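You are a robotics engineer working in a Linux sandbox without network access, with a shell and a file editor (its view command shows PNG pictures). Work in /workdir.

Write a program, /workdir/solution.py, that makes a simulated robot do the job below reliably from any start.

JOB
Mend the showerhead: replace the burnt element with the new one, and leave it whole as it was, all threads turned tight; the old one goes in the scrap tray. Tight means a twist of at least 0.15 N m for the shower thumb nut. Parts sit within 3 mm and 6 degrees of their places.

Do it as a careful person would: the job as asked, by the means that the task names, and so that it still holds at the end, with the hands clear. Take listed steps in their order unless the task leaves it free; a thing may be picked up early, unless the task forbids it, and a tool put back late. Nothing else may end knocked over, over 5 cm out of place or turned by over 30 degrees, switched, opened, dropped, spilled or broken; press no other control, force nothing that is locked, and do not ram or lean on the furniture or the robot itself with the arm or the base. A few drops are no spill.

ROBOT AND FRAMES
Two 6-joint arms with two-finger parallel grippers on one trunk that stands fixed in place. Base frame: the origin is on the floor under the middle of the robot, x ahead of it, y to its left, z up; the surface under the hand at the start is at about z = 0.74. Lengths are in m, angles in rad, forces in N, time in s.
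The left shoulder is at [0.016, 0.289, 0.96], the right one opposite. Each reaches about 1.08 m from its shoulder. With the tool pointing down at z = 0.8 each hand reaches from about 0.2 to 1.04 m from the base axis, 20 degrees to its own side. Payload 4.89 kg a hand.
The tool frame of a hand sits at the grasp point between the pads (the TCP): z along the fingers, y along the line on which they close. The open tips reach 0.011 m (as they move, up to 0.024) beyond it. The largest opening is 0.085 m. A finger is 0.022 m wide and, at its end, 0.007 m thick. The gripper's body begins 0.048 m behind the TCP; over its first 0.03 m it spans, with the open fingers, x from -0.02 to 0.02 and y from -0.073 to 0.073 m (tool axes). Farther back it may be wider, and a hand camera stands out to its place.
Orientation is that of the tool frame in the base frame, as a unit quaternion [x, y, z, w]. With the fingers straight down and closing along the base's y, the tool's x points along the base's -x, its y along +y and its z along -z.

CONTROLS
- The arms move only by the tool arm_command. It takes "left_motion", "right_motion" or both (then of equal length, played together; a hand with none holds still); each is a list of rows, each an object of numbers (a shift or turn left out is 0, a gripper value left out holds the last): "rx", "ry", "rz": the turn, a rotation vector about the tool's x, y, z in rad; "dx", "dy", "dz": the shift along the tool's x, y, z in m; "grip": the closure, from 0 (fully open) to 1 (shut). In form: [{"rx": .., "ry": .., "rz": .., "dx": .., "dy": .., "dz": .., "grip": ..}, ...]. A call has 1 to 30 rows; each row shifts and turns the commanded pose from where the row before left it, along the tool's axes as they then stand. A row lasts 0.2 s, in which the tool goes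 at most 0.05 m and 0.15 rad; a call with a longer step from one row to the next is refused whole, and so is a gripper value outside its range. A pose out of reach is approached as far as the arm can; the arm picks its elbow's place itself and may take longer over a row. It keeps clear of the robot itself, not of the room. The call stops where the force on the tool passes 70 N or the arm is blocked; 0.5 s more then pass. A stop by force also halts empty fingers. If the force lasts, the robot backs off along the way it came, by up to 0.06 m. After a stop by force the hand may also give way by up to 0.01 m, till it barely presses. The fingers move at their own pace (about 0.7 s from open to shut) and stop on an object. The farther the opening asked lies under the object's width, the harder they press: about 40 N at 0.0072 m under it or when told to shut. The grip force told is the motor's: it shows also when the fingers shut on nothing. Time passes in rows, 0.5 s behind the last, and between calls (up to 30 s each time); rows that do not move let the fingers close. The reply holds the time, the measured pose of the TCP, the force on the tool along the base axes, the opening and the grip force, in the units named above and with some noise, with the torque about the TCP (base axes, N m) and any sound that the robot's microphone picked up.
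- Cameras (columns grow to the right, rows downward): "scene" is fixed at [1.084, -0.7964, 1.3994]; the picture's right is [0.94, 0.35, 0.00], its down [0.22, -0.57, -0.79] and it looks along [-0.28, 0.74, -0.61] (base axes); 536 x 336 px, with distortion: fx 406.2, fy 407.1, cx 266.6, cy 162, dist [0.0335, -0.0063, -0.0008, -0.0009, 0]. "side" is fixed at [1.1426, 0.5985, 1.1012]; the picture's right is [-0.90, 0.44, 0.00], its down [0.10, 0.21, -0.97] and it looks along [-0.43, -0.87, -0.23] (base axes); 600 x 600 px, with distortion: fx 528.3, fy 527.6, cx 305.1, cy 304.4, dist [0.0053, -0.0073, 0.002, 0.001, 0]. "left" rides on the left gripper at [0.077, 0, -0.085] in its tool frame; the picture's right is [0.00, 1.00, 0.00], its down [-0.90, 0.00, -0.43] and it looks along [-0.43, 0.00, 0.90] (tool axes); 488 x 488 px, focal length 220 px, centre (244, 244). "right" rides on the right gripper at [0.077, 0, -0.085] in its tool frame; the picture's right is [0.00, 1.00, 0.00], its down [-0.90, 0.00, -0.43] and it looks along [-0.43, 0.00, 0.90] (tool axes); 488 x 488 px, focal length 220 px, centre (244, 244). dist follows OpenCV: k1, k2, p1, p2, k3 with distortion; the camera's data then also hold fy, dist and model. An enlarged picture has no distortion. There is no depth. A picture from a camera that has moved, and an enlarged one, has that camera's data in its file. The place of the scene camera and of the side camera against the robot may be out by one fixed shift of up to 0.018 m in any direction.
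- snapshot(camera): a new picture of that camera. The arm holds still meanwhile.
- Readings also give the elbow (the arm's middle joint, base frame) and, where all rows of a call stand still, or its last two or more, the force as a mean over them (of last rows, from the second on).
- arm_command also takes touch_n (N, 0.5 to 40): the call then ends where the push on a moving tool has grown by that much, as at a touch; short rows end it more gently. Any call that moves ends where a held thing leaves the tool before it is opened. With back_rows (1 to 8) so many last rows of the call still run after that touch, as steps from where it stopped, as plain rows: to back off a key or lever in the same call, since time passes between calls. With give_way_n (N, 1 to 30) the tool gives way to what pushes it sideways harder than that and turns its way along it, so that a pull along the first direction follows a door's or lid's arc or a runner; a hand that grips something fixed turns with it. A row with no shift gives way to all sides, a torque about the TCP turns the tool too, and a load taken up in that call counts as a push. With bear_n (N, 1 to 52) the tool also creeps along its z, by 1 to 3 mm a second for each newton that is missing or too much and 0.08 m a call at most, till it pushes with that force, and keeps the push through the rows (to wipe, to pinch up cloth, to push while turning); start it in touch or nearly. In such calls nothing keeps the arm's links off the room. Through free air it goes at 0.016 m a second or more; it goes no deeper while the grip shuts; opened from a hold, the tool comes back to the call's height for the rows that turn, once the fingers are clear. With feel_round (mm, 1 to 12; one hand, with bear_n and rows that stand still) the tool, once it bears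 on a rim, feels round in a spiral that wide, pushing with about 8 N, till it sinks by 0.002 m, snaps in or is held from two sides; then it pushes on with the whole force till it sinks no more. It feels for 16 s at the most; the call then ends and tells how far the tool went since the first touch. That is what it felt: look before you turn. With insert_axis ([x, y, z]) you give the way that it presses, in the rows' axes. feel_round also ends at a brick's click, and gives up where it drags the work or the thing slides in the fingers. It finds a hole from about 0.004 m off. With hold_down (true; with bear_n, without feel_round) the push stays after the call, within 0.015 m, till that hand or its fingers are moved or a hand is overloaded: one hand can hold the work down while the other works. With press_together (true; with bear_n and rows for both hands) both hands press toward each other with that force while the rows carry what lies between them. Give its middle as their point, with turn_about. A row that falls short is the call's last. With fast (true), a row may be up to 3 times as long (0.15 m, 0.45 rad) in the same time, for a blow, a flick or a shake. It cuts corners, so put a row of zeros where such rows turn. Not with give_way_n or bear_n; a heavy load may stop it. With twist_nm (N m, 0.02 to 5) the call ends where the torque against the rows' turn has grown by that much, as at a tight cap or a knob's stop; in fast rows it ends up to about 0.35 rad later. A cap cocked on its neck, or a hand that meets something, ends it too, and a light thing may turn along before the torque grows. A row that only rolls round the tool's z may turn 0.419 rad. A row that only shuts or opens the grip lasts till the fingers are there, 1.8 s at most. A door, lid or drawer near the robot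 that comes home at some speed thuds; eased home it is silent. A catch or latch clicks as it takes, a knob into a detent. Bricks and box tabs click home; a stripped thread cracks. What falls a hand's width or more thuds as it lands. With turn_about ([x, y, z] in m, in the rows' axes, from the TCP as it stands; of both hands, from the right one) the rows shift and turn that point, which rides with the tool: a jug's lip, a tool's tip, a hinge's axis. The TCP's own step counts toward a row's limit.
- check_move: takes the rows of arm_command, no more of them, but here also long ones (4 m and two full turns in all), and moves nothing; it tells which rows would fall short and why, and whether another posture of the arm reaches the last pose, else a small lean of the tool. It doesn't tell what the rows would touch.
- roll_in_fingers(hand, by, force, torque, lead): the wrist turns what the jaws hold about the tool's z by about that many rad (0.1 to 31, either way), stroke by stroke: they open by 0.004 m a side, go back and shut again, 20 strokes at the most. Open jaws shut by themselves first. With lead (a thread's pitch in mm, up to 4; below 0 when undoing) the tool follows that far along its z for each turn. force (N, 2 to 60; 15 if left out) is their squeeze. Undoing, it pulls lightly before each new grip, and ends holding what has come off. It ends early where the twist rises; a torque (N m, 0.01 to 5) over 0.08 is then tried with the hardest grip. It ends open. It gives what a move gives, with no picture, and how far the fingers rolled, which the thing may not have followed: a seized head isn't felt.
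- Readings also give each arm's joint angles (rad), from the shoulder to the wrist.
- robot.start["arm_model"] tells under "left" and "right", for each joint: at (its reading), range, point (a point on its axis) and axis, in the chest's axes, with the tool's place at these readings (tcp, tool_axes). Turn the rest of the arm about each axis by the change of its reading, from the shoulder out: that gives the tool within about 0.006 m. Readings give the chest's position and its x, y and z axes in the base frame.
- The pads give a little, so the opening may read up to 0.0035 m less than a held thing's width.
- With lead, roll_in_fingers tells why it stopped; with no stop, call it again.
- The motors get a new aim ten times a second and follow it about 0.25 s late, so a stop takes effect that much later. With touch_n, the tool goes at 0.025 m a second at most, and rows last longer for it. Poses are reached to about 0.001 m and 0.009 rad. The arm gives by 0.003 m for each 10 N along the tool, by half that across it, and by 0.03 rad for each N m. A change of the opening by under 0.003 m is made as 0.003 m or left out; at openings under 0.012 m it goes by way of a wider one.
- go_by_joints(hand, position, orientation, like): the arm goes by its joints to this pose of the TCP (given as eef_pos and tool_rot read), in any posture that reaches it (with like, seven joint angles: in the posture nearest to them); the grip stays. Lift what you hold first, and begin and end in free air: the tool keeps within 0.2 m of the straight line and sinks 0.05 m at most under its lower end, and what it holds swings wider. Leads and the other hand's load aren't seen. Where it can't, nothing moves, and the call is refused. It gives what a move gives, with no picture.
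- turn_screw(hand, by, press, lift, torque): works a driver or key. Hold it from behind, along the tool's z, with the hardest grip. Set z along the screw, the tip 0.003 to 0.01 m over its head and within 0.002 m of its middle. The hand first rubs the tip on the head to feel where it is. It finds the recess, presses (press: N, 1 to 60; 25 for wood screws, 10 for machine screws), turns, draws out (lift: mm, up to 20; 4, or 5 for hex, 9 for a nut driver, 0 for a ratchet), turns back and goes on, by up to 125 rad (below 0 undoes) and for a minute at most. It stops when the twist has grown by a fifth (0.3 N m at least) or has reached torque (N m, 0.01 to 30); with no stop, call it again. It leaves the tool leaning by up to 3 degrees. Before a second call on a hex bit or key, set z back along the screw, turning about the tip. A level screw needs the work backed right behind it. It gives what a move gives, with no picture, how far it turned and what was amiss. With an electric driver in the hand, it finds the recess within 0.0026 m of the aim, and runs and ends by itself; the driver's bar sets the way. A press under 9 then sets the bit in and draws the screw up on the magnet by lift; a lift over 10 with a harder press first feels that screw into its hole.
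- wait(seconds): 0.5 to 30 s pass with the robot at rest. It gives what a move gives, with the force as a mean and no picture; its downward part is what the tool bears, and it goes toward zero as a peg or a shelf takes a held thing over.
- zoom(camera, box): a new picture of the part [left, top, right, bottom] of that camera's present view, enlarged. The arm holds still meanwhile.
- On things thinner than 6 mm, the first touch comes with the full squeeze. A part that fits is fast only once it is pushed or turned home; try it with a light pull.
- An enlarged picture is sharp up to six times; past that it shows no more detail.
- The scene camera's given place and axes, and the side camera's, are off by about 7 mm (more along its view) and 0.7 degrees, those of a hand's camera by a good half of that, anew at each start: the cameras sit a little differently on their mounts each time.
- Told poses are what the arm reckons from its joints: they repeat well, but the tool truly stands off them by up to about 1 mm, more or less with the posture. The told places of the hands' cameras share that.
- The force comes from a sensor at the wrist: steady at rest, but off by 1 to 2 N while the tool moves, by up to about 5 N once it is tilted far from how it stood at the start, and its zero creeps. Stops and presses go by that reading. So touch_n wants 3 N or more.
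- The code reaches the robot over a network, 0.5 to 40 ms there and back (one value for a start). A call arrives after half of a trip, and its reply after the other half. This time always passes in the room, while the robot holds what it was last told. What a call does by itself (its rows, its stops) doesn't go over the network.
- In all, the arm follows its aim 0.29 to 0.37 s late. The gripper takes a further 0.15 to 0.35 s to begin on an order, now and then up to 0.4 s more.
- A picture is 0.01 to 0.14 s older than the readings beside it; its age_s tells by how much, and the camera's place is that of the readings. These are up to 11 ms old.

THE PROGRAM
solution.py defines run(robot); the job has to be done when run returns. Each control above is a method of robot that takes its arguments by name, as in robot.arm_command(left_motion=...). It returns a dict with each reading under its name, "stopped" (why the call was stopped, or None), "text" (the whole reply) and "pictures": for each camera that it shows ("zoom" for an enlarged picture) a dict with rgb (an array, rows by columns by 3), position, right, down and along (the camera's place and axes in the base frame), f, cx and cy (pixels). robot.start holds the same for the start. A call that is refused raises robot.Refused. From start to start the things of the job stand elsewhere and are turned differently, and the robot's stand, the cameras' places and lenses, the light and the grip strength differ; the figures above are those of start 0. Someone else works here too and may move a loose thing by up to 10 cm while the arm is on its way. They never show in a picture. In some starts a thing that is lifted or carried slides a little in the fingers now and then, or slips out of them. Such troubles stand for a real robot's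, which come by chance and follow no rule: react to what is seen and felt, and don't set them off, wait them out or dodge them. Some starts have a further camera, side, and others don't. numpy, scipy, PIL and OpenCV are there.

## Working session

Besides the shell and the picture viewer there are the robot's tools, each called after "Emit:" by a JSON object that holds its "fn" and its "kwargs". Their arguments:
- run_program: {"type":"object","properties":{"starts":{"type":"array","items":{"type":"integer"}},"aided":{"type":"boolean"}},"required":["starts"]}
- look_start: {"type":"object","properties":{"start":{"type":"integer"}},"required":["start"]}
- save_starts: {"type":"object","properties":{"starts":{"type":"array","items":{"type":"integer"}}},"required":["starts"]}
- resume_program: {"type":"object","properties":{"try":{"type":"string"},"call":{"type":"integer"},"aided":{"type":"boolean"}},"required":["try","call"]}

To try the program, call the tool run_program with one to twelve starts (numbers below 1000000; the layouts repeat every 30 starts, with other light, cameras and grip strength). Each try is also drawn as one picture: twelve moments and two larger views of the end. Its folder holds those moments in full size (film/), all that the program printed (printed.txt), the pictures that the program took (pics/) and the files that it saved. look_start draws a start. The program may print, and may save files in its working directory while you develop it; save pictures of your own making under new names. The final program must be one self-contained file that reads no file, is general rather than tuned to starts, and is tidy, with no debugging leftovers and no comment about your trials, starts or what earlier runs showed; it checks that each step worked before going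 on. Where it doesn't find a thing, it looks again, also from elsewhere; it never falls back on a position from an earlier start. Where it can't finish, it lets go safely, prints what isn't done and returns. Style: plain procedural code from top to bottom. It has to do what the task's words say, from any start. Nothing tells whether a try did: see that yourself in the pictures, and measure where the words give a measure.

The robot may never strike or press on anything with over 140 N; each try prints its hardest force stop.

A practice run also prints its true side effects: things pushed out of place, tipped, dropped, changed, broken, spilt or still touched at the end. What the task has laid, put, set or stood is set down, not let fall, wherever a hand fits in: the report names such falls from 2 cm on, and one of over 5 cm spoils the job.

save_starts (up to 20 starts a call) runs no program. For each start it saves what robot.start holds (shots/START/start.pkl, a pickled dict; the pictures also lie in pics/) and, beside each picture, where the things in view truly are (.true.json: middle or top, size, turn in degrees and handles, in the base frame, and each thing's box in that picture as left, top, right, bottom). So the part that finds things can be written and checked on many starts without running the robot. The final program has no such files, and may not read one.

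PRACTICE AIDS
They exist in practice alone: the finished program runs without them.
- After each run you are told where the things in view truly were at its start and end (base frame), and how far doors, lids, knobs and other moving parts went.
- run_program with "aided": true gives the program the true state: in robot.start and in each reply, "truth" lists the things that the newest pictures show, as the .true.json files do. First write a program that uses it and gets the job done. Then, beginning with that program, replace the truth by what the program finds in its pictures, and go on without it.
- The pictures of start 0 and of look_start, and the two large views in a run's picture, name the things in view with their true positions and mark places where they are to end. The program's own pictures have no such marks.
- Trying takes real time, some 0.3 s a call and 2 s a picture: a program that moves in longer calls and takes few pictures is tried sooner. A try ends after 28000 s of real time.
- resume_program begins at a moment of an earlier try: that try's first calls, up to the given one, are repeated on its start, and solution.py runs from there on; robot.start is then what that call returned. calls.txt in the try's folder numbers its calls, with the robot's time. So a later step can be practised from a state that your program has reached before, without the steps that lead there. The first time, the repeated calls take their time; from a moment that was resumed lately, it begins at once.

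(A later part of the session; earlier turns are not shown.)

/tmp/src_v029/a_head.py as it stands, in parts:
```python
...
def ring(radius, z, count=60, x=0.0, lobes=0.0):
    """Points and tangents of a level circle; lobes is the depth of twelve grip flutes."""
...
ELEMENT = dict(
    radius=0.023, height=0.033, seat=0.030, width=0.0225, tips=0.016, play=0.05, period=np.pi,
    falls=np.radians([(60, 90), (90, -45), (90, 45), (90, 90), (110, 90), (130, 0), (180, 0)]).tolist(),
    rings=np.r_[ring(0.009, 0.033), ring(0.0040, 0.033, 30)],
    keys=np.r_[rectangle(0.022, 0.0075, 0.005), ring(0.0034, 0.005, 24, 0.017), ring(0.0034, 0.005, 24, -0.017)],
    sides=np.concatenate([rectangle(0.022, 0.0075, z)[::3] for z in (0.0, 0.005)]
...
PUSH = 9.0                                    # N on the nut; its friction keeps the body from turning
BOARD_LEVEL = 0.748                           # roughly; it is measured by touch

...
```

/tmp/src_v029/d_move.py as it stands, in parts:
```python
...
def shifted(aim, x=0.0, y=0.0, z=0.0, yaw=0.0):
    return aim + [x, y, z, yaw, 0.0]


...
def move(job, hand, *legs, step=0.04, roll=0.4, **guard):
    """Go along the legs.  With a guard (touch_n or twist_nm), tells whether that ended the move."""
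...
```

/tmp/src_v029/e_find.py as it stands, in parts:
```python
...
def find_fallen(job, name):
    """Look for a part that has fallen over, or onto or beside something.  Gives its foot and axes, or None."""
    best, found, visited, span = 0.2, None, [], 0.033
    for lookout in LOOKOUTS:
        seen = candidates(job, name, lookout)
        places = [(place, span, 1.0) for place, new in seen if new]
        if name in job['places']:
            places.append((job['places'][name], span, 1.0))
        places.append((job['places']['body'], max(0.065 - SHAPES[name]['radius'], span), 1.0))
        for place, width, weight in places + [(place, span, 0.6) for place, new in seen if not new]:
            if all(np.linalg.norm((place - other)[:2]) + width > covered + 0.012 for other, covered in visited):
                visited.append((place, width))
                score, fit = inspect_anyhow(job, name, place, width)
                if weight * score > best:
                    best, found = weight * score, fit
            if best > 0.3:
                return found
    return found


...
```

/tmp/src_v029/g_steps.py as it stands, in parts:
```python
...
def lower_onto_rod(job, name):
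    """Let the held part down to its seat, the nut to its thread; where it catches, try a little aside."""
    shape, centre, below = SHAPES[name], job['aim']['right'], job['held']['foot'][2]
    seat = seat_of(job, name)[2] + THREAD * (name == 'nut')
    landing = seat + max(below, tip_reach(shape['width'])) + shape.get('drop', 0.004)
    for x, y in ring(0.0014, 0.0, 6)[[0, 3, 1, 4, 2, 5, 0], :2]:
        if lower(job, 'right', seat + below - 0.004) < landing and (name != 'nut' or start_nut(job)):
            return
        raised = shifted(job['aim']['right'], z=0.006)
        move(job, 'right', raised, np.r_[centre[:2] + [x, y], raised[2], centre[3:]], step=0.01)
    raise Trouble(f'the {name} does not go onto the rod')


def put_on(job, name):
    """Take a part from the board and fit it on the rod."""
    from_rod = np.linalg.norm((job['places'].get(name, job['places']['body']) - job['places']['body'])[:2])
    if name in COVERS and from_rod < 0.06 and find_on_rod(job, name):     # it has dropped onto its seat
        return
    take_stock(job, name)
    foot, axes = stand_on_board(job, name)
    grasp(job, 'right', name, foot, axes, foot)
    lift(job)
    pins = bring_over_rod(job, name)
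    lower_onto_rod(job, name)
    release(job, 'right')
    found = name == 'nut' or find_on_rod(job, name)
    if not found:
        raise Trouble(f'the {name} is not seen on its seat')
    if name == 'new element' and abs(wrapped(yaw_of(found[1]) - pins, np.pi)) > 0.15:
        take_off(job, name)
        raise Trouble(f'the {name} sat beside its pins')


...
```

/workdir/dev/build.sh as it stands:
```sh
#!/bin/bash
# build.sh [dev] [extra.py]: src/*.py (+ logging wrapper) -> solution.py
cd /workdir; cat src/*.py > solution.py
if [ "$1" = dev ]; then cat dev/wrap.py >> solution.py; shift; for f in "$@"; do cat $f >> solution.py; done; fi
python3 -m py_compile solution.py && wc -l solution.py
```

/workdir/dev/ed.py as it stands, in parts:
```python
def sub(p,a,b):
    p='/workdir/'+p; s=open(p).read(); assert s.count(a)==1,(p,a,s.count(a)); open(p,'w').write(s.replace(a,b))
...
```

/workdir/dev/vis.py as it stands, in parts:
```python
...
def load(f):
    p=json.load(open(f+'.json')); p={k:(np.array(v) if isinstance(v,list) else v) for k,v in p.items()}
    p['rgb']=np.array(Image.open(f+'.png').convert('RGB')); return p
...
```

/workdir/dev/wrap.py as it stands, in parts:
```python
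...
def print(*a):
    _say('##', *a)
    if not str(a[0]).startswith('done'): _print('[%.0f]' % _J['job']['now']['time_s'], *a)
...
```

```bash
cd /workdir; grep -n -B28 -A3 "does not go onto" runs/029_start197/log.txt | cut -c1-230
```

```text
231- 341.8 c231   fit body q 0.79 [ 806.1 -260.4  747.3] moved [ 0.2 -0.1 -0. ] yaw 38.9 tilt 0.0  t 0.2
232- 347.0 c232 arm 10 r [ 804.9 -261.   910.6] [-163.7   -0. ] F [ 0.  -0.4 -0.4] Mz 0.03 gap 0.0213 f 29.9
233- 347.9 c233 go_ 0 r [ 804.9 -261.   910.4] [-163.7   -0. ] F [-0.1 -0.2 -0.3] Mz 0.03 gap 0.0213 f 30.0
234- 347.9 c234   fit new element q 0.88 [ 804.8 -260.9  870.7] moved [-1.1 -0.3 -0.6] yaw -141.9 tilt 0.4 err [-1.2  0.1 -0.3] yaw -141 tilt 0 t 2.0
235- 350.8 c235 arm 1 r [ 805.7 -260.5  911.3] [-163.2   -0.1] F [-0.3 -0.4 -0.7] Mz 0.0 gap 0.0213 f 29.5
236- 351.7 c236 go_ 0 r [ 805.7 -260.6  911.3] [-163.2   -0.1] F [-0.2 -0.4 -0.2] Mz 0.02 gap 0.0213 f 29.5
237- 351.7 c237   fit new element q 0.89 [ 805.9 -260.6  871.3] moved [ 0.4 -0.1 -0.2] yaw -141.0 tilt 0.3 err [-1.1 -0.6 -0.7] yaw -141 tilt 0 t 2.2
238- 360.4 c238 arm 30 touch_n r [ 806.3 -260.3  828.3] [-163.2   -0.1] F [0.1 0.3 0.6] Mz 0.02 gap 0.0213 f 29.7 stopped in row 30 (right hand): the force on the tool changed by as much as was asked; the commanded pose now lies o
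239- 361.5 c239 arm 6 touch_n r [ 806.3 -260.3  828.2] [-163.2   -0.1] F [0.4 0.1 1.4] Mz 0.03 gap 0.0213 f 30.2 stopped in row 3 (right hand): the force on the tool changed by as much as was asked; the commanded pose now lies on 
240- 362.6 c240 arm 2 r [ 806.8 -260.5  834.1] [-163.2   -0.2] F [-2.4 -0.1 -0.4] Mz 0.01 gap 0.0213 f 30.0
241- 364.0 c241 arm 7 touch_n r [ 807.1 -260.6  828.2] [-163.2   -0.1] F [-0.4  0.6  0.6] Mz 0.04 gap 0.0213 f 30.0 stopped in row 4 (right hand): the force on the tool changed by as much as was asked; the commanded pose now lies 
242- 365.1 c242 arm 5 touch_n r [ 807.1 -260.6  828.2] [-163.2   -0.1] F [0.  0.6 0.7] Mz 0.04 gap 0.0213 f 29.9 stopped in row 3 (right hand): the force on the tool changed by as much as was asked; the commanded pose now lies on 
243- 366.2 c243 arm 2 r [ 805.2 -260.8  834.2] [-163.2   -0. ] F [ 0.7  0.7 -0.5] Mz 0.02 gap 0.0213 f 29.6
244- 367.6 c244 arm 7 touch_n r [ 805.4 -260.9  828.2] [-163.2   -0.1] F [0.3 0.1 0.6] Mz 0.01 gap 0.0213 f 29.7 stopped in row 4 (right hand): the force on the tool changed by as much as was asked; the commanded pose now lies on 
245- 368.7 c245 arm 5 touch_n r [ 805.5 -260.9  828.2] [-163.2   -0. ] F [0.3 0.1 0.7] Mz 0.01 gap 0.0213 f 30.0 stopped in row 3 (right hand): the force on the tool changed by as much as was asked; the commanded pose now lies on 
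246- 369.8 c246 arm 2 r [ 806.7 -260.   834.2] [-163.2   -0.1] F [-1.5 -1.2 -0.5] Mz 0.01 gap 0.0213 f 29.9
247- 371.2 c247 arm 7 touch_n r [ 806.9 -260.1  828. ] [-163.2   -0.1] F [-0.2  0.   0.4] Mz 0.0 gap 0.0213 f 29.4 stopped in row 4 (right hand): the force on the tool changed by as much as was asked; the commanded pose now lies o
248- 372.3 c248 arm 5 touch_n r [ 806.9 -260.1  828. ] [-163.2   -0.1] F [0.1 0.  0.5] Mz -0.01 gap 0.0213 f 30.0 stopped in row 3 (right hand): the force on the tool changed by as much as was asked; the commanded pose now lies on
249- 373.4 c249 arm 2 r [ 805.9 -261.4  833.9] [-163.2   -0. ] F [ 0.7  1.8 -0.9] Mz 0.01 gap 0.0213 f 30.1
250- 374.8 c250 arm 7 touch_n r [ 805.3 -261.4  827.9] [-163.2   -0. ] F [0.1 0.5 0.7] Mz -0.01 gap 0.0213 f 29.7 stopped in row 4 (right hand): the force on the tool changed by as much as was asked; the commanded pose now lies on
251- 375.9 c251 arm 5 touch_n r [ 805.3 -261.5  827.8] [-163.2   -0.1] F [-0.7  0.3  1.3] Mz -0.01 gap 0.0213 f 29.8 stopped in row 3 (right hand): the force on the tool changed by as much as was asked; the commanded pose now lies
252- 376.9 c252 arm 2 r [ 805.5 -259.9  834. ] [-163.2   -0.2] F [ 0.4 -1.4 -0.6] Mz 0.01 gap 0.0213 f 29.9
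253- 378.3 c253 arm 7 touch_n r [ 805.7 -259.9  828.4] [-163.2   -0. ] F [0.  0.  1.1] Mz 0.03 gap 0.0213 f 29.9 stopped in row 4 (right hand): the force on the tool changed by as much as was asked; the commanded pose now lies on 
254- 379.4 c254 arm 6 touch_n r [ 805.7 -259.9  828.4] [-163.2   -0. ] F [-0.4 -0.3  1.5] Mz 0.03 gap 0.0213 f 29.4 stopped in row 3 (right hand): the force on the tool changed by as much as was asked; the commanded pose now lies 
255- 380.5 c255 arm 2 r [ 806.6 -261.4  834.3] [-163.2   -0.1] F [-0.8  0.4 -0.7] Mz 0.02 gap 0.0213 f 29.6
256- 382.1 c256 arm 8 touch_n r [ 806.9 -261.5  828.2] [-163.2   -0.1] F [-0.7  0.6  0.4] Mz 0.03 gap 0.0213 f 29.3 stopped in row 5 (right hand): the force on the tool changed by as much as was asked; the commanded pose now lies 
257- 383.2 c257 arm 5 touch_n r [ 806.9 -261.5  828.2] [-163.2   -0.1] F [-0.4  0.   0.1] Mz 0.02 gap 0.0213 f 28.9 stopped in row 3 (right hand): the force on the tool changed by as much as was asked; the commanded pose now lies 
258- 384.3 c258 arm 2 r [ 807.3 -261.   833.8] [-163.2   -0.1] F [-1.6 -1.  -0.8] Mz 0.03 gap 0.0213 f 30.0
259: 384.3 ## trouble: the new element does not go onto the rod
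260- 385.4 c259 arm 2 r [ 807.8 -260.7  910.7] [-163.2   -0.1] F [-0.4  0.5 -1. ] Mz 0.02 gap 0.0213 f 29.4
261- 388.1 c260 arm 10 r [ 760.9 -405.   911.9] [-90.1  -0.2] F [-0.4  0.  -0.6] Mz 0.02 gap 0.0213 f 29.5
262- 389.0 c261 go_ 0 r [ 760.8 -404.7  911.7] [-90.2  -0.2] F [-0.2  0.3 -0.6] Mz 0.02 gap 0.0213 f 30.2
```

```bash
cd /workdir; export PYTHONPATH=$PYTHONPATH:/workdir:/workdir/dev; cat > /tmp/r.py <<'E'
import pickle,numpy as np,glob
for tag in sorted(glob.glob('/tmp/res_*.pkl')):
    R=pickle.load(open(tag,'rb'))
    print(tag,len(R))
    if tag[-5] not in 'de' : continue
    for n in ('nut','washer','rose','spreader','chamber','burnt element','new element'):
        g=sorted(round(float(r['fit'][2]),2) for r in R if r['name']==n and np.linalg.norm(r['err'])<6.5)
        f=sorted((round(float(r['fit'][2]),2),r['id']) for r in R if r['name']==n and np.linalg.norm(r['err'])>=6.5)
        print(n,'good',g,'\n    false',f[::-1][:7])
E
python3 /tmp/r.py
```

```text
/tmp/res_a.pkl 117
/tmp/res_b.pkl 40
/tmp/res_c.pkl 92
/tmp/res_d.pkl 33
nut good [0.23, 0.25, 0.33, 0.35, 0.35, 0.35, 0.37, 0.38, 0.4] 
    false [(0.19, '02163:95')]
washer good [] 
    false []
rose good [0.38, 0.52, 0.53, 0.53, 0.53] 
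    false [(0.23, '026_131:534'), (0.19, '026_131:470'), (0.18, '026_131:406')]
spreader good [0.53, 0.54, 0.56, 0.56, 0.56, 0.64, 0.64, 0.8] 
    false [(0.23, '026_129:336'), (0.22, '026_129:258'), (0.21, '026_129:380'), (0.08, '026_129:202')]
chamber good [] 
    false []
burnt element good [0.29, 0.36, 0.38] 
    false []
new element good [] 
    false []
/tmp/res_e.pkl 116
nut good [0.24, 0.24, 0.29, 0.31, 0.32, 0.32, 0.32, 0.33, 0.36, 0.37] 
    false [(0.18, '02163:95')]
washer good [0.56, 0.57, 0.58, 0.61, 0.61, 0.61, 0.61, 0.62, 0.63, 0.63] 
    false [(0.07, '024_41:782'), (0.07, '024_41:2415'), (0.07, '024_12:2115'), (0.05, '024_8:269'), (0.04, '024_6:2310'), (0.04, '024_12:1387')]
rose good [0.35, 0.51, 0.53, 0.53, 0.54] 
    false [(0.22, '026_131:534'), (0.17, '026_131:406'), (0.16, '026_131:470')]
spreader good [0.34, 0.41, 0.49, 0.5, 0.5, 0.56, 0.62, 0.64, 0.77, 0.78, 0.78, 0.8] 
    false [(0.2, '026_129:242'), (0.16, '026_129:336'), (0.04, '028_160:806'), (0.04, '026_129:202')]
chamber good [0.51, 0.53, 0.54, 0.59, 0.7, 0.74, 0.75, 0.75, 0.75, 0.75] 
    false [(0.18, '026_139:356'), (0.17, '026_139:384'), (0.15, '026_139:304'), (0.14, '026_139:316'), (0.07, '026_139:396'), (0.07, '026_139:328')]
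burnt element good [0.16, 0.17, 0.18, 0.18, 0.21, 0.24, 0.24, 0.25, 0.25, 0.26, 0.27, 0.27, 0.27, 0.28, 0.28, 0.29, 0.29, 0.29, 0.31, 0.31, 0.33] 
    false [(0.12, '026_125:1087'), (0.1, '028_150:716'), (0.1, '028_150:530'), (0.09, '028_150:607'), (0.09, '028_150:506'), (0.08, '026_123:776'), (0.06, '028_150:692')]
new element good [0.16, 0.18, 0.18, 0.19, 0.19, 0.19, 0.2, 0.24, 0.31] 
    false [(0.18, '022_2:506'), (0.17, '022_2:611'), (0.16, '028_153:300'), (0.16, '022_2:585'), (0.16, '022_2:375'), (0.14, '028_153:636'), (0.09, '022_2:359')]
```

```bash
cd /workdir; for d in runs/029_start*; do echo -n "$d: "; grep "fit body" $d/log.txt | sed 's/.*q \([0-9.]*\).*yaw \([-0-9.]*\) tilt.*/\2(\1)/' | tr '\n' ' '; echo; done
```

```text
runs/029_start190: 26.3(0.72) 66.7(0.66) 82.5(0.75) 83.6(0.88) 82.7(0.75) 83.0(0.87) 27.2(0.70) -18.4(0.73) 24.2(0.70) 1.9(0.79) 9.3(0.16) 
runs/029_start191: -28.1(0.73) -56.3(0.69) -84.6(0.74) -86.0(0.81) -1.8(0.71) -88.2(0.83) 58.1(0.68) -3.5(0.68) -26.4(0.74) 17.5(0.71) -8.2(0.19) 
runs/029_start192: 14.2(0.75) -16.6(0.75) -56.0(0.77) -54.9(0.40) 26.8(0.74) -50.3(0.79) 2.5(0.73) -69.3(0.70) 17.1(0.73) -6.5(0.67) 1.9(0.18) 
runs/029_start193: 16.8(0.72) -27.0(0.72) 81.1(0.73) 79.7(0.74) -16.3(0.72) 78.0(0.75) -41.9(0.71) -56.2(0.70) 15.8(0.74) -0.3(0.74) -45.5(0.19) 
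runs/029_start194: -16.2(0.71) 9.4(0.70) 40.8(0.77) 40.1(0.78) 42.7(0.71) 44.0(0.82) -28.1(0.68) 3.0(0.76) 78.6(0.74) -0.9(0.74) 43.4(0.19) 
runs/029_start195: -19.4(0.71) 16.9(0.68) -81.4(0.72) -81.9(0.66) 2.6(0.70) -83.3(0.72) -19.9(0.68) -64.3(0.77) -19.1(0.70) -7.8(0.69) 42.7(0.19) 
runs/029_start196: -17.5(0.70) -49.6(0.70) 36.9(0.66) 40.9(0.58) 49.2(0.62) 40.9(0.54) 20.9(0.71) 70.2(0.74) -19.6(0.74) 45.2(0.66) -73.0(0.15) 
runs/029_start197: -21.4(0.75) -40.4(0.74) 34.7(0.79) 38.9(0.79) 34.1(0.80) 25.4(0.73) 31.9(0.81) -45.8(0.75) 4.4(0.68) -19.1(0.77) 4.2(0.69) 68.3(0.24) 
runs/029_start198: -28.1(0.79) 58.9(0.74) -50.9(0.78) -52.1(0.84) -37.0(0.78) -53.2(0.87) 20.9(0.75) -63.9(0.75) -22.4(0.74) 17.1(0.71) 5.2(0.18) 
runs/029_start199: -21.7(0.70) -55.2(0.71) 68.1(0.66) 68.7(0.77) 68.6(0.65) 68.2(0.80) -51.7(0.69) -21.1(0.72) -20.8(0.70) 41.9(0.69) 22.6(0.17) 
runs/029_start200: 74.4(0.74) 47.0(0.70) -47.3(0.76) -48.4(0.74) 71.2(0.69) -48.4(0.75) 20.1(0.71) 34.9(0.79) 21.1(0.70) 0.5(0.71) 49.6(0.16) 
runs/029_start201: 11.4(0.75) 19.0(0.76) 58.1(0.79) 59.6(0.77) 47.3(0.74) 59.2(0.83) 58.1(0.74) -67.5(0.74) -86.1(0.76) -15.4(0.74) 44.7(0.21) 
```

```bash
cd /workdir; export PYTHONPATH=$PYTHONPATH:/workdir:/workdir/dev; cat dev/ed.py; cat dev/x_drop3.py; ls runs/029_start192; python3 - <<'E'
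from ed import *
sub('src/e_find.py',"best, found, visited, span = 0.2, None, [], 0.033","best, found, visited, span = 0.14, None, [], 0.033")
sub('src/g_steps.py',"""    for x, y in ring(0.0014, 0.0, 6)[[0, 3, 1, 4, 2, 5, 0], :2]:
""","""    for x, y, turn in NUDGES:
""")
sub('src/g_steps.py',"""        move(job, 'right', raised, np.r_[centre[:2] + [x, y], raised[2], centre[3:]], step=0.01)
""","""        move(job, 'right', raised, shifted(centre, x, y, raised[2] - centre[2], turn * (shape is ELEMENT)), step=0.01)
""")
sub('src/g_steps.py',"- pins, np.pi)) > 0.15:","- pins, np.pi)) > 0.3:")
sub('src/a_head.py',"""BOARD_LEVEL = 0.748 ""","""NUDGES = ((0.0014, 0.0, -0.05), (-0.0014, 0.0, 0.05), (0.0007, 0.0012, -0.1), (-0.0007, -0.0012, 0.1),
          (-0.0007, 0.0012, -0.05), (0.0007, -0.0012, 0.05), (0.0, 0.0, 0.0))     # x, y and yaw for a part that catches
BOARD_LEVEL = 0.748 """)
E
grep -n "NUDGES" -A1 src/*.py
```

```text
def sub(p,a,b):
    p='/workdir/'+p; s=open(p).read(); assert s.count(a)==1,(p,a,s.count(a)); open(p,'w').write(s.replace(a,b))
def cut(p,a,b,new):
    p='/workdir/'+p; s=open(p).read(); i=s.index(a); j=s.index(b,i) if b else len(s); open(p,'w').write(s[:i]+new+s[j:])

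# ================= experiment: the whole job, with the fingers opened at random moments of a carry
_lift0, _call1, _begin1, _X = lift, call, begin, dict(n=0, k=None, lost=0)
class _Enough(Exception): pass
def begin(robot):
    _X['rng'] = np.random.default_rng(int(robot.start['pictures']['right']['rgb'].astype(int).sum()))
    _X['when'] = set(_X['rng'].choice(15, 4, replace=False).tolist())
    return _begin1(robot)
def lift(job):
    _X['k'] = int(_X['rng'].integers(2, 19)) if _X['n'] in _X['when'] else None
    if job['held']['name'] == 'nut' and _X['k']: _X['k'] += int(_X['rng'].integers(0, 15))
    _X['n'] += 1
    _lift0(job)
def call(job, control, **a):
    if job['now']['time_s'] > 2600 or sum('was not found' in l for l in _LOG) > 1: raise _Enough
    if _X['k'] is not None and job['held'] and control == 'arm_command':
        rows = a[job['held']['hand'] + '_motion']
        if 'touch_n' in a: _X['k'] = None; _X['when'].add(_X['n'])
        elif _X['k'] < len(rows):
            rows[_X['k']]['grip'] = float(1 - (SHAPES[job['held']['name']]['width'] + .012) / .085)
            _X['k'] = None; _say('## forced drop', job['held']['name'])
        else: _X['k'] -= len(rows)
    return _call1(job, control, **a)
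_run1 = _run
def _run(robot):
    try: _run1(robot)
    except _Enough: _print('cut short')
_print0 = print
def print(*a):
    _print0(*[str(x).replace('is not between the fingers', 'lost').replace('trouble:', '')[:90] for x in a])
calls.txt
film
film.png
fits.pkl
log.txt
pics
printed.txt
solution.py
src/a_head.py:102:NUDGES = ((0.0014, 0.0, -0.05), (-0.0014, 0.0, 0.05), (0.0007, 0.0012, -0.1), (-0.0007, -0.0012, 0.1),
src/a_head.py-103-          (-0.0007, 0.0012, -0.05), (0.0007, -0.0012, 0.05), (0.0, 0.0, 0.0))     # x, y and yaw for a part that catches
--
src/g_steps.py:124:    for x, y, turn in NUDGES:
src/g_steps.py-125-        if lower(job, 'right', seat + below - 0.004) < landing and (name != 'nut' or start_nut(job)):
```

```bash
cd /workdir; tail -32 runs/029_start199/log.txt | cut -c1-200; grep -B3 -A22 "trouble" runs/029_start193/log.txt | cut -c1-220
```

```text
 725.4 c470 arm 18 touch_n r [ 741.9 -154.4  890.1] [-90.2   0.1] F [-0.4  0.   1.7] Mz 0.02 gap 0.0 f 29.7 stopped in row 13 (right hand): the force on the tool changed by as much as was asked; the c
 726.6 c471 arm 8 touch_n r [ 741.9 -154.4  890.1] [-90.2   0.1] F [-0.1  0.1  1.6] Mz 0.03 gap 0.0 f 29.9 stopped in row 4 (right hand): the force on the tool changed by as much as was asked; the com
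 728.5 c472 arm 2 r [ 741.6 -154.6  902.5] [-90.2   0.2] F [-0.2  0.3 -0.1] Mz 0.0 gap 0.0852 f 0.0
 728.5 ## done: check that it is whole
 729.5 c473 arm 1 r [ 741.6 -154.6  902.4] [-90.2   0.2] F [-0.2  0.2 -0.1] Mz 0.0 gap 0.0852 f 0.1
 732.6 c474 arm 12 r [ 759.4 -149.8 1156.2] [ 0.  -0.2] F [-0.2  0.   0.1] Mz 0.0 gap 0.0852 f 0.0
 733.5 c475 go_ 0 r [ 759.5 -149.8 1156.1] [-0.1 -0.2] F [-0.1  0.1  0. ] Mz 0.0 gap 0.0852 f 0.1
 736.7 c477 arm 12 r [668.3 -47.  902.9] [-90.   -0.2] F [0.3 0.1 0.5] Mz 0.02 gap 0.0852 f 0.0
 737.6 c478 go_ 0 r [668.2 -46.9 901.7] [-90.   -0.2] F [0.  0.2 0.6] Mz 0.0 gap 0.0852 f 0.1
 737.6 c479   fit burnt element q 0.74 [669.1 -46.3 746.7] moved [0.5 0.6 0. ] yaw 67.8 tilt 0.0 err [ 0.1 -0.3 -1.3] yaw 68 tilt 0 t 0.5
 739.8 c480 arm 1 l [ 500.8  449.9 1120. ] [ 0.1 -0. ] F [0.1 0.2 0.5] Mz -0.01 gap 0.0403 f 0.2
 745.3 c481 arm 24 r [ 499.9 -450.4 1119.8] [-0.1 -0.2] F [-0.1  0.2  0.4] Mz 0.02 gap 0.0852 f 0.1
 751.0 c482 arm 25 l [669.9 -46.7 901.6] [-89.8  -0.2] F [0.1 0.2 0.8] Mz 0.01 gap 0.0403 f 0.0
 751.9 c483 go_ 0 l [668.9 -45.9 901.2] [-89.8  -0.2] F [0.1 0.1 0.5] Mz 0.01 gap 0.0403 f 0.0
 753.2 c484 arm 3 l [669.3 -46.2 806.3] [-89.8  -0.2] F [-0.1  0.2  0.6] Mz 0.02 gap 0.0403 f 0.1
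 754.8 c485 arm 4 touch_n l [669.1 -46.2 787.1] [-89.8  -0.2] F [ 0.  -0.2  0.6] Mz 0.01 gap 0.0403 f 0.0
 756.1 c486 arm 1 l [669.1 -46.2 787. ] [-89.8  -0.2] F [0.2 0.1 0.5] Mz 0.0 gap 0.0211 f 40.5
 758.6 c487 arm 9 l [668.8 -46.3 911. ] [-89.8   0.1] F [-0.1  0.   0. ] Mz -0.01 gap 0.0211 f 40.1
 760.3 c488 arm 5 l [689.  130.4 910.7] [-89.8   0. ] F [ 0.2 -0.4  0. ] Mz -0.01 gap 0.0211 f 39.9
 761.2 c489 go_ 0 l [689.  130.3 910.5] [-89.8   0. ] F [ 0.1 -0.4  0. ] Mz -0.01 gap 0.0211 f 40.1
 765.9 c491 arm 20 touch_n l [689.4 130.1 813.1] [-89.8   0. ] F [0.3 0.2 0.2] Mz 0.01 gap 0.0211 f 40.0
 767.8 c492 arm 6 l [688.7 220.8 818. ] [-89.8   0. ] F [ 0.1 -0.4  0. ] Mz 0.0 gap 0.0211 f 39.8
 770.7 c493 arm 12 touch_n l [688.8 220.8 791. ] [-89.8   0. ] F [0.6 0.1 1.3] Mz 0.02 gap 0.0211 f 39.9 stopped in row 12 (left hand): the force on the tool changed by as much as was asked; the comma
 771.8 c494 arm 3 touch_n l [688.8 220.8 791. ] [-89.8   0. ] F [ 0.6 -0.2  1.4] Mz 0.02 gap 0.0211 f 39.6 stopped in row 3 (left hand): the force on the tool changed by as much as was asked; the comm
 773.1 c495 arm 1 l [688.8 220.8 791. ] [-89.8   0. ] F [0.2 0.1 0.5] Mz 0.02 gap 0.0403 f 0.0
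 774.5 c496 arm 3 l [688.3 221.4 901.5] [-89.8   0. ] F [ 0.  -0.1 -0.1] Mz -0.02 gap 0.0403 f 0.0
 775.4 c497 arm 1 r [ 499.7 -450.1 1120. ] [-0.1 -0.1] F [-0.4  0.1  0.6] Mz 0.02 gap 0.0852 f 0.0
 780.1 c498 arm 20 l [ 499.9  449.8 1119.7] [-0.1 -0.2] F [0.  0.  0.2] Mz 0.0 gap 0.0403 f 0.0
 783.8 c499 arm 15 r [ 699.5   -0.3 1158. ] [-0.1 -0.1] F [-0.1  0.   0.3] Mz 0.01 gap 0.0852 f 0.0
 784.7 c500 go_ 0 r [ 700.     0.3 1157. ] [-0.1 -0.1] F [0.  0.  0.2] Mz 0.01 gap 0.0852 f 0.0
 784.7 ## done: scrap the burnt element
 788.5 c502 arm 15 r [ 500. -450. 1120.] [-0.1 -0.2] F [ 0.  -0.2  0.5] Mz 0.01 gap 0.0852 f 0.0
 518.7 c365 arm 3 r [ 843.9 -523.2  790.7] [-89.8   0. ] F [-0.2 -0.6  0.9] Mz 0.0 gap 0.0483 f 0.1
 520.1 c366 arm 4 touch_n r [ 844.3 -523.4  774.4] [-89.8   0. ] F [-0.8  0.2  1.2] Mz 0.0 gap 0.0483 f 0.1
 522.0 c367 arm 1 r [ 844.2 -523.4  774.2] [-89.8   0. ] F [-1.   0.2  0.9] Mz 0.0 gap 0.0 f 30.4
 522.0 ## trouble: the nut is not between the fingers
 523.7 c368 arm 1 r [ 844.2 -523.4  774.2] [-89.8   0. ] F [-0.9  0.1  1.1] Mz -0.01 gap 0.0451 f 0.2
 525.2 c369 arm 4 r [ 843.9 -523.3  903.4] [-89.8   0. ] F [-1.3  0.4  0.5] Mz -0.02 gap 0.0451 f 0.0
 526.7 c370 arm 1 r [ 844.  -523.2  903.6] [-89.8   0. ] F [-0.8  0.4  0.7] Mz -0.02 gap 0.0853 f 0.1
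 529.8 c371 arm 12 r [ 760.5 -149.7 1157.1] [-0.1 -0.2] F [-0.8  0.2  0.7] Mz -0.01 gap 0.0853 f 0.2
 530.6 c372 go_ 0 r [ 759.9 -149.5 1158.8] [-0.2 -0.2] F [-0.4 -0.2  0.9] Mz 0.0 gap 0.0853 f 0.0
 533.8 c374 arm 12 r [ 843.7 -523.5  904.7] [-90.2   0.3] F [-0.8  1.   0.7] Mz -0.01 gap 0.0853 f 0.1
 534.7 c375 go_ 0 r [ 844.1 -523.7  903.9] [-90.    0.2] F [-1.1  0.7  1. ] Mz -0.02 gap 0.0853 f 0.0
 534.7 c376   fit nut q 0.00 [ 856.3 -514.2  748.7] moved [12.4  9.1  0. ] yaw -1.0 tilt 0.0 err [-42.7  -5.2   0.7] yaw -50 tilt 0 t 0.2
 535.8 c377 arm 1 r [ 844.1 -523.7  903.4] [-90.    0.2] F [-1.   0.7  1.1] Mz -0.02 gap 0.0853 f 0.1
 539.1 c378 arm 12 r [ 760.  -150.  1157.8] [ 0.1 -0. ] F [-0.3  0.   0.9] Mz 0.0 gap 0.0853 f 0.0
 540.0 c379 go_ 0 r [ 760.1 -150.1 1159.1] [ 0.1 -0. ] F [-0.6 -0.1  1.1] Mz -0.01 gap 0.0853 f 0.0
 540.0    candidates nut [ 898.4 -514.7]* [747.8 153. ] [ 878.1 -135.1] [ 893.1 -241.1]*
 543.6 c381 arm 12 r [ 898.2 -514.8  904.5] [-90.    0.2] F [-1.9  0.9  1.3] Mz -0.01 gap 0.0853 f 0.0
 544.4 c382 go_ 0 r [ 898.2 -514.9  904.1] [-89.9   0.1] F [-1.1  0.2  0.6] Mz -0.01 gap 0.0853 f 0.0
 544.4 c383   fit nut q 0.62 [ 898.6 -508.3  748.7] moved [ 0.3  6.4 -0. ] yaw -4.2 tilt 0.0 err [-0.4  0.7  0.7] yaw -50 tilt 0 t 0.3
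 546.7 c384 arm 1 r [ 898.2 -514.9  904.1] [-89.9   0.1] F [-1.1  0.2  0.8] Mz -0.02 gap 0.0483 f 0.0
 547.6 c385 go_ 0 r [ 898.8 -508.9  904.1] [-89.9   0.1] F [-0.5 -0.8  0.8] Mz -0.02 gap 0.0483 f 0.0
 548.8 c386 arm 3 r [ 898.9 -508.4  790.7] [-89.9   0.1] F [-0.1  0.4  1.5] Mz 0.02 gap 0.0483 f 0.2
 550.3 c387 arm 4 touch_n r [ 898.8 -508.7  774.5] [-89.9   0.1] F [-0.7 -0.3  0.7] Mz 0.0 gap 0.0483 f 0.1
 551.8 c388 arm 1 r [ 898.7 -508.7  774.5] [-89.9   0.1] F [-0.5 -0.1  0.6] Mz 0.0 gap 0.03 f 41.8
 554.3 c389 arm 9 r [ 898.5 -508.3  903.8] [-89.9   0.1] F [-1.  -0.2  0. ] Mz -0.03 gap 0.03 f 42.0
 556.2 c390 arm 6 r [ 855.3 -299.7  903.9] [-89.9   0.1] F [0.  0.1 0.9] Mz 0.0 gap 0.03 f 42.1
```

View /workdir/runs/029_start199/film.png

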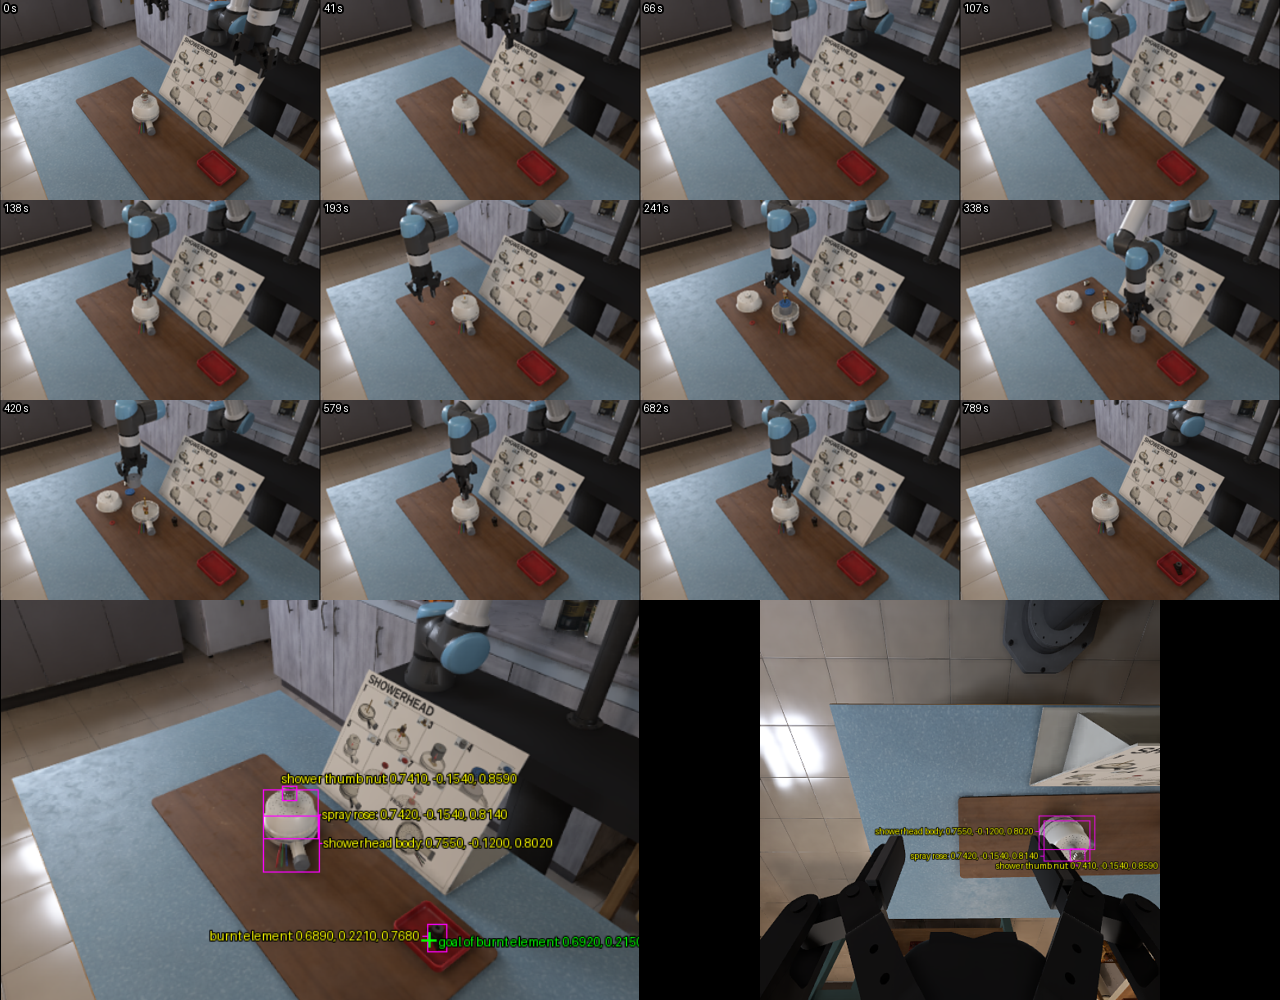

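```bash
cd /workdir; export PYTHONPATH=$PYTHONPATH:/workdir:/workdir/dev; ls shots | head -30 | tr '\n' ' '; f=$(ls shots/0/pics/*scene*.true.json); python3 -c "
import json,sys
d=json.load(open('$f'))
d=d if isinstance(d,list) else d.get('things',d)
for t in d:
    if 'scrap' in str(t): print(t)
"
```

```text
0 1 10 11 12 13 14 15 16 17 18 19 2 3 4 5 6 7 8 9 {'name': 'shower scrap', 'top': [0.735, 0.09, 0.752], 'size': [0.104, 0.084], 'yaw': 90.0}
{'name': 'scrap tray', 'centre': [0.735, 0.09, 0.759], 'size': [0.11, 0.09, 0.022], 'yaw': 90.0, 'tilt': 0, 'foot_top_z': [0.748, 0.77], 'box': [241, 120, 283, 150]}
```

```bash
cd /workdir; dev/build.sh dev dev/x_drop3.py; cp -r src /tmp/src_v030
```

```text
1556 solution.py
```

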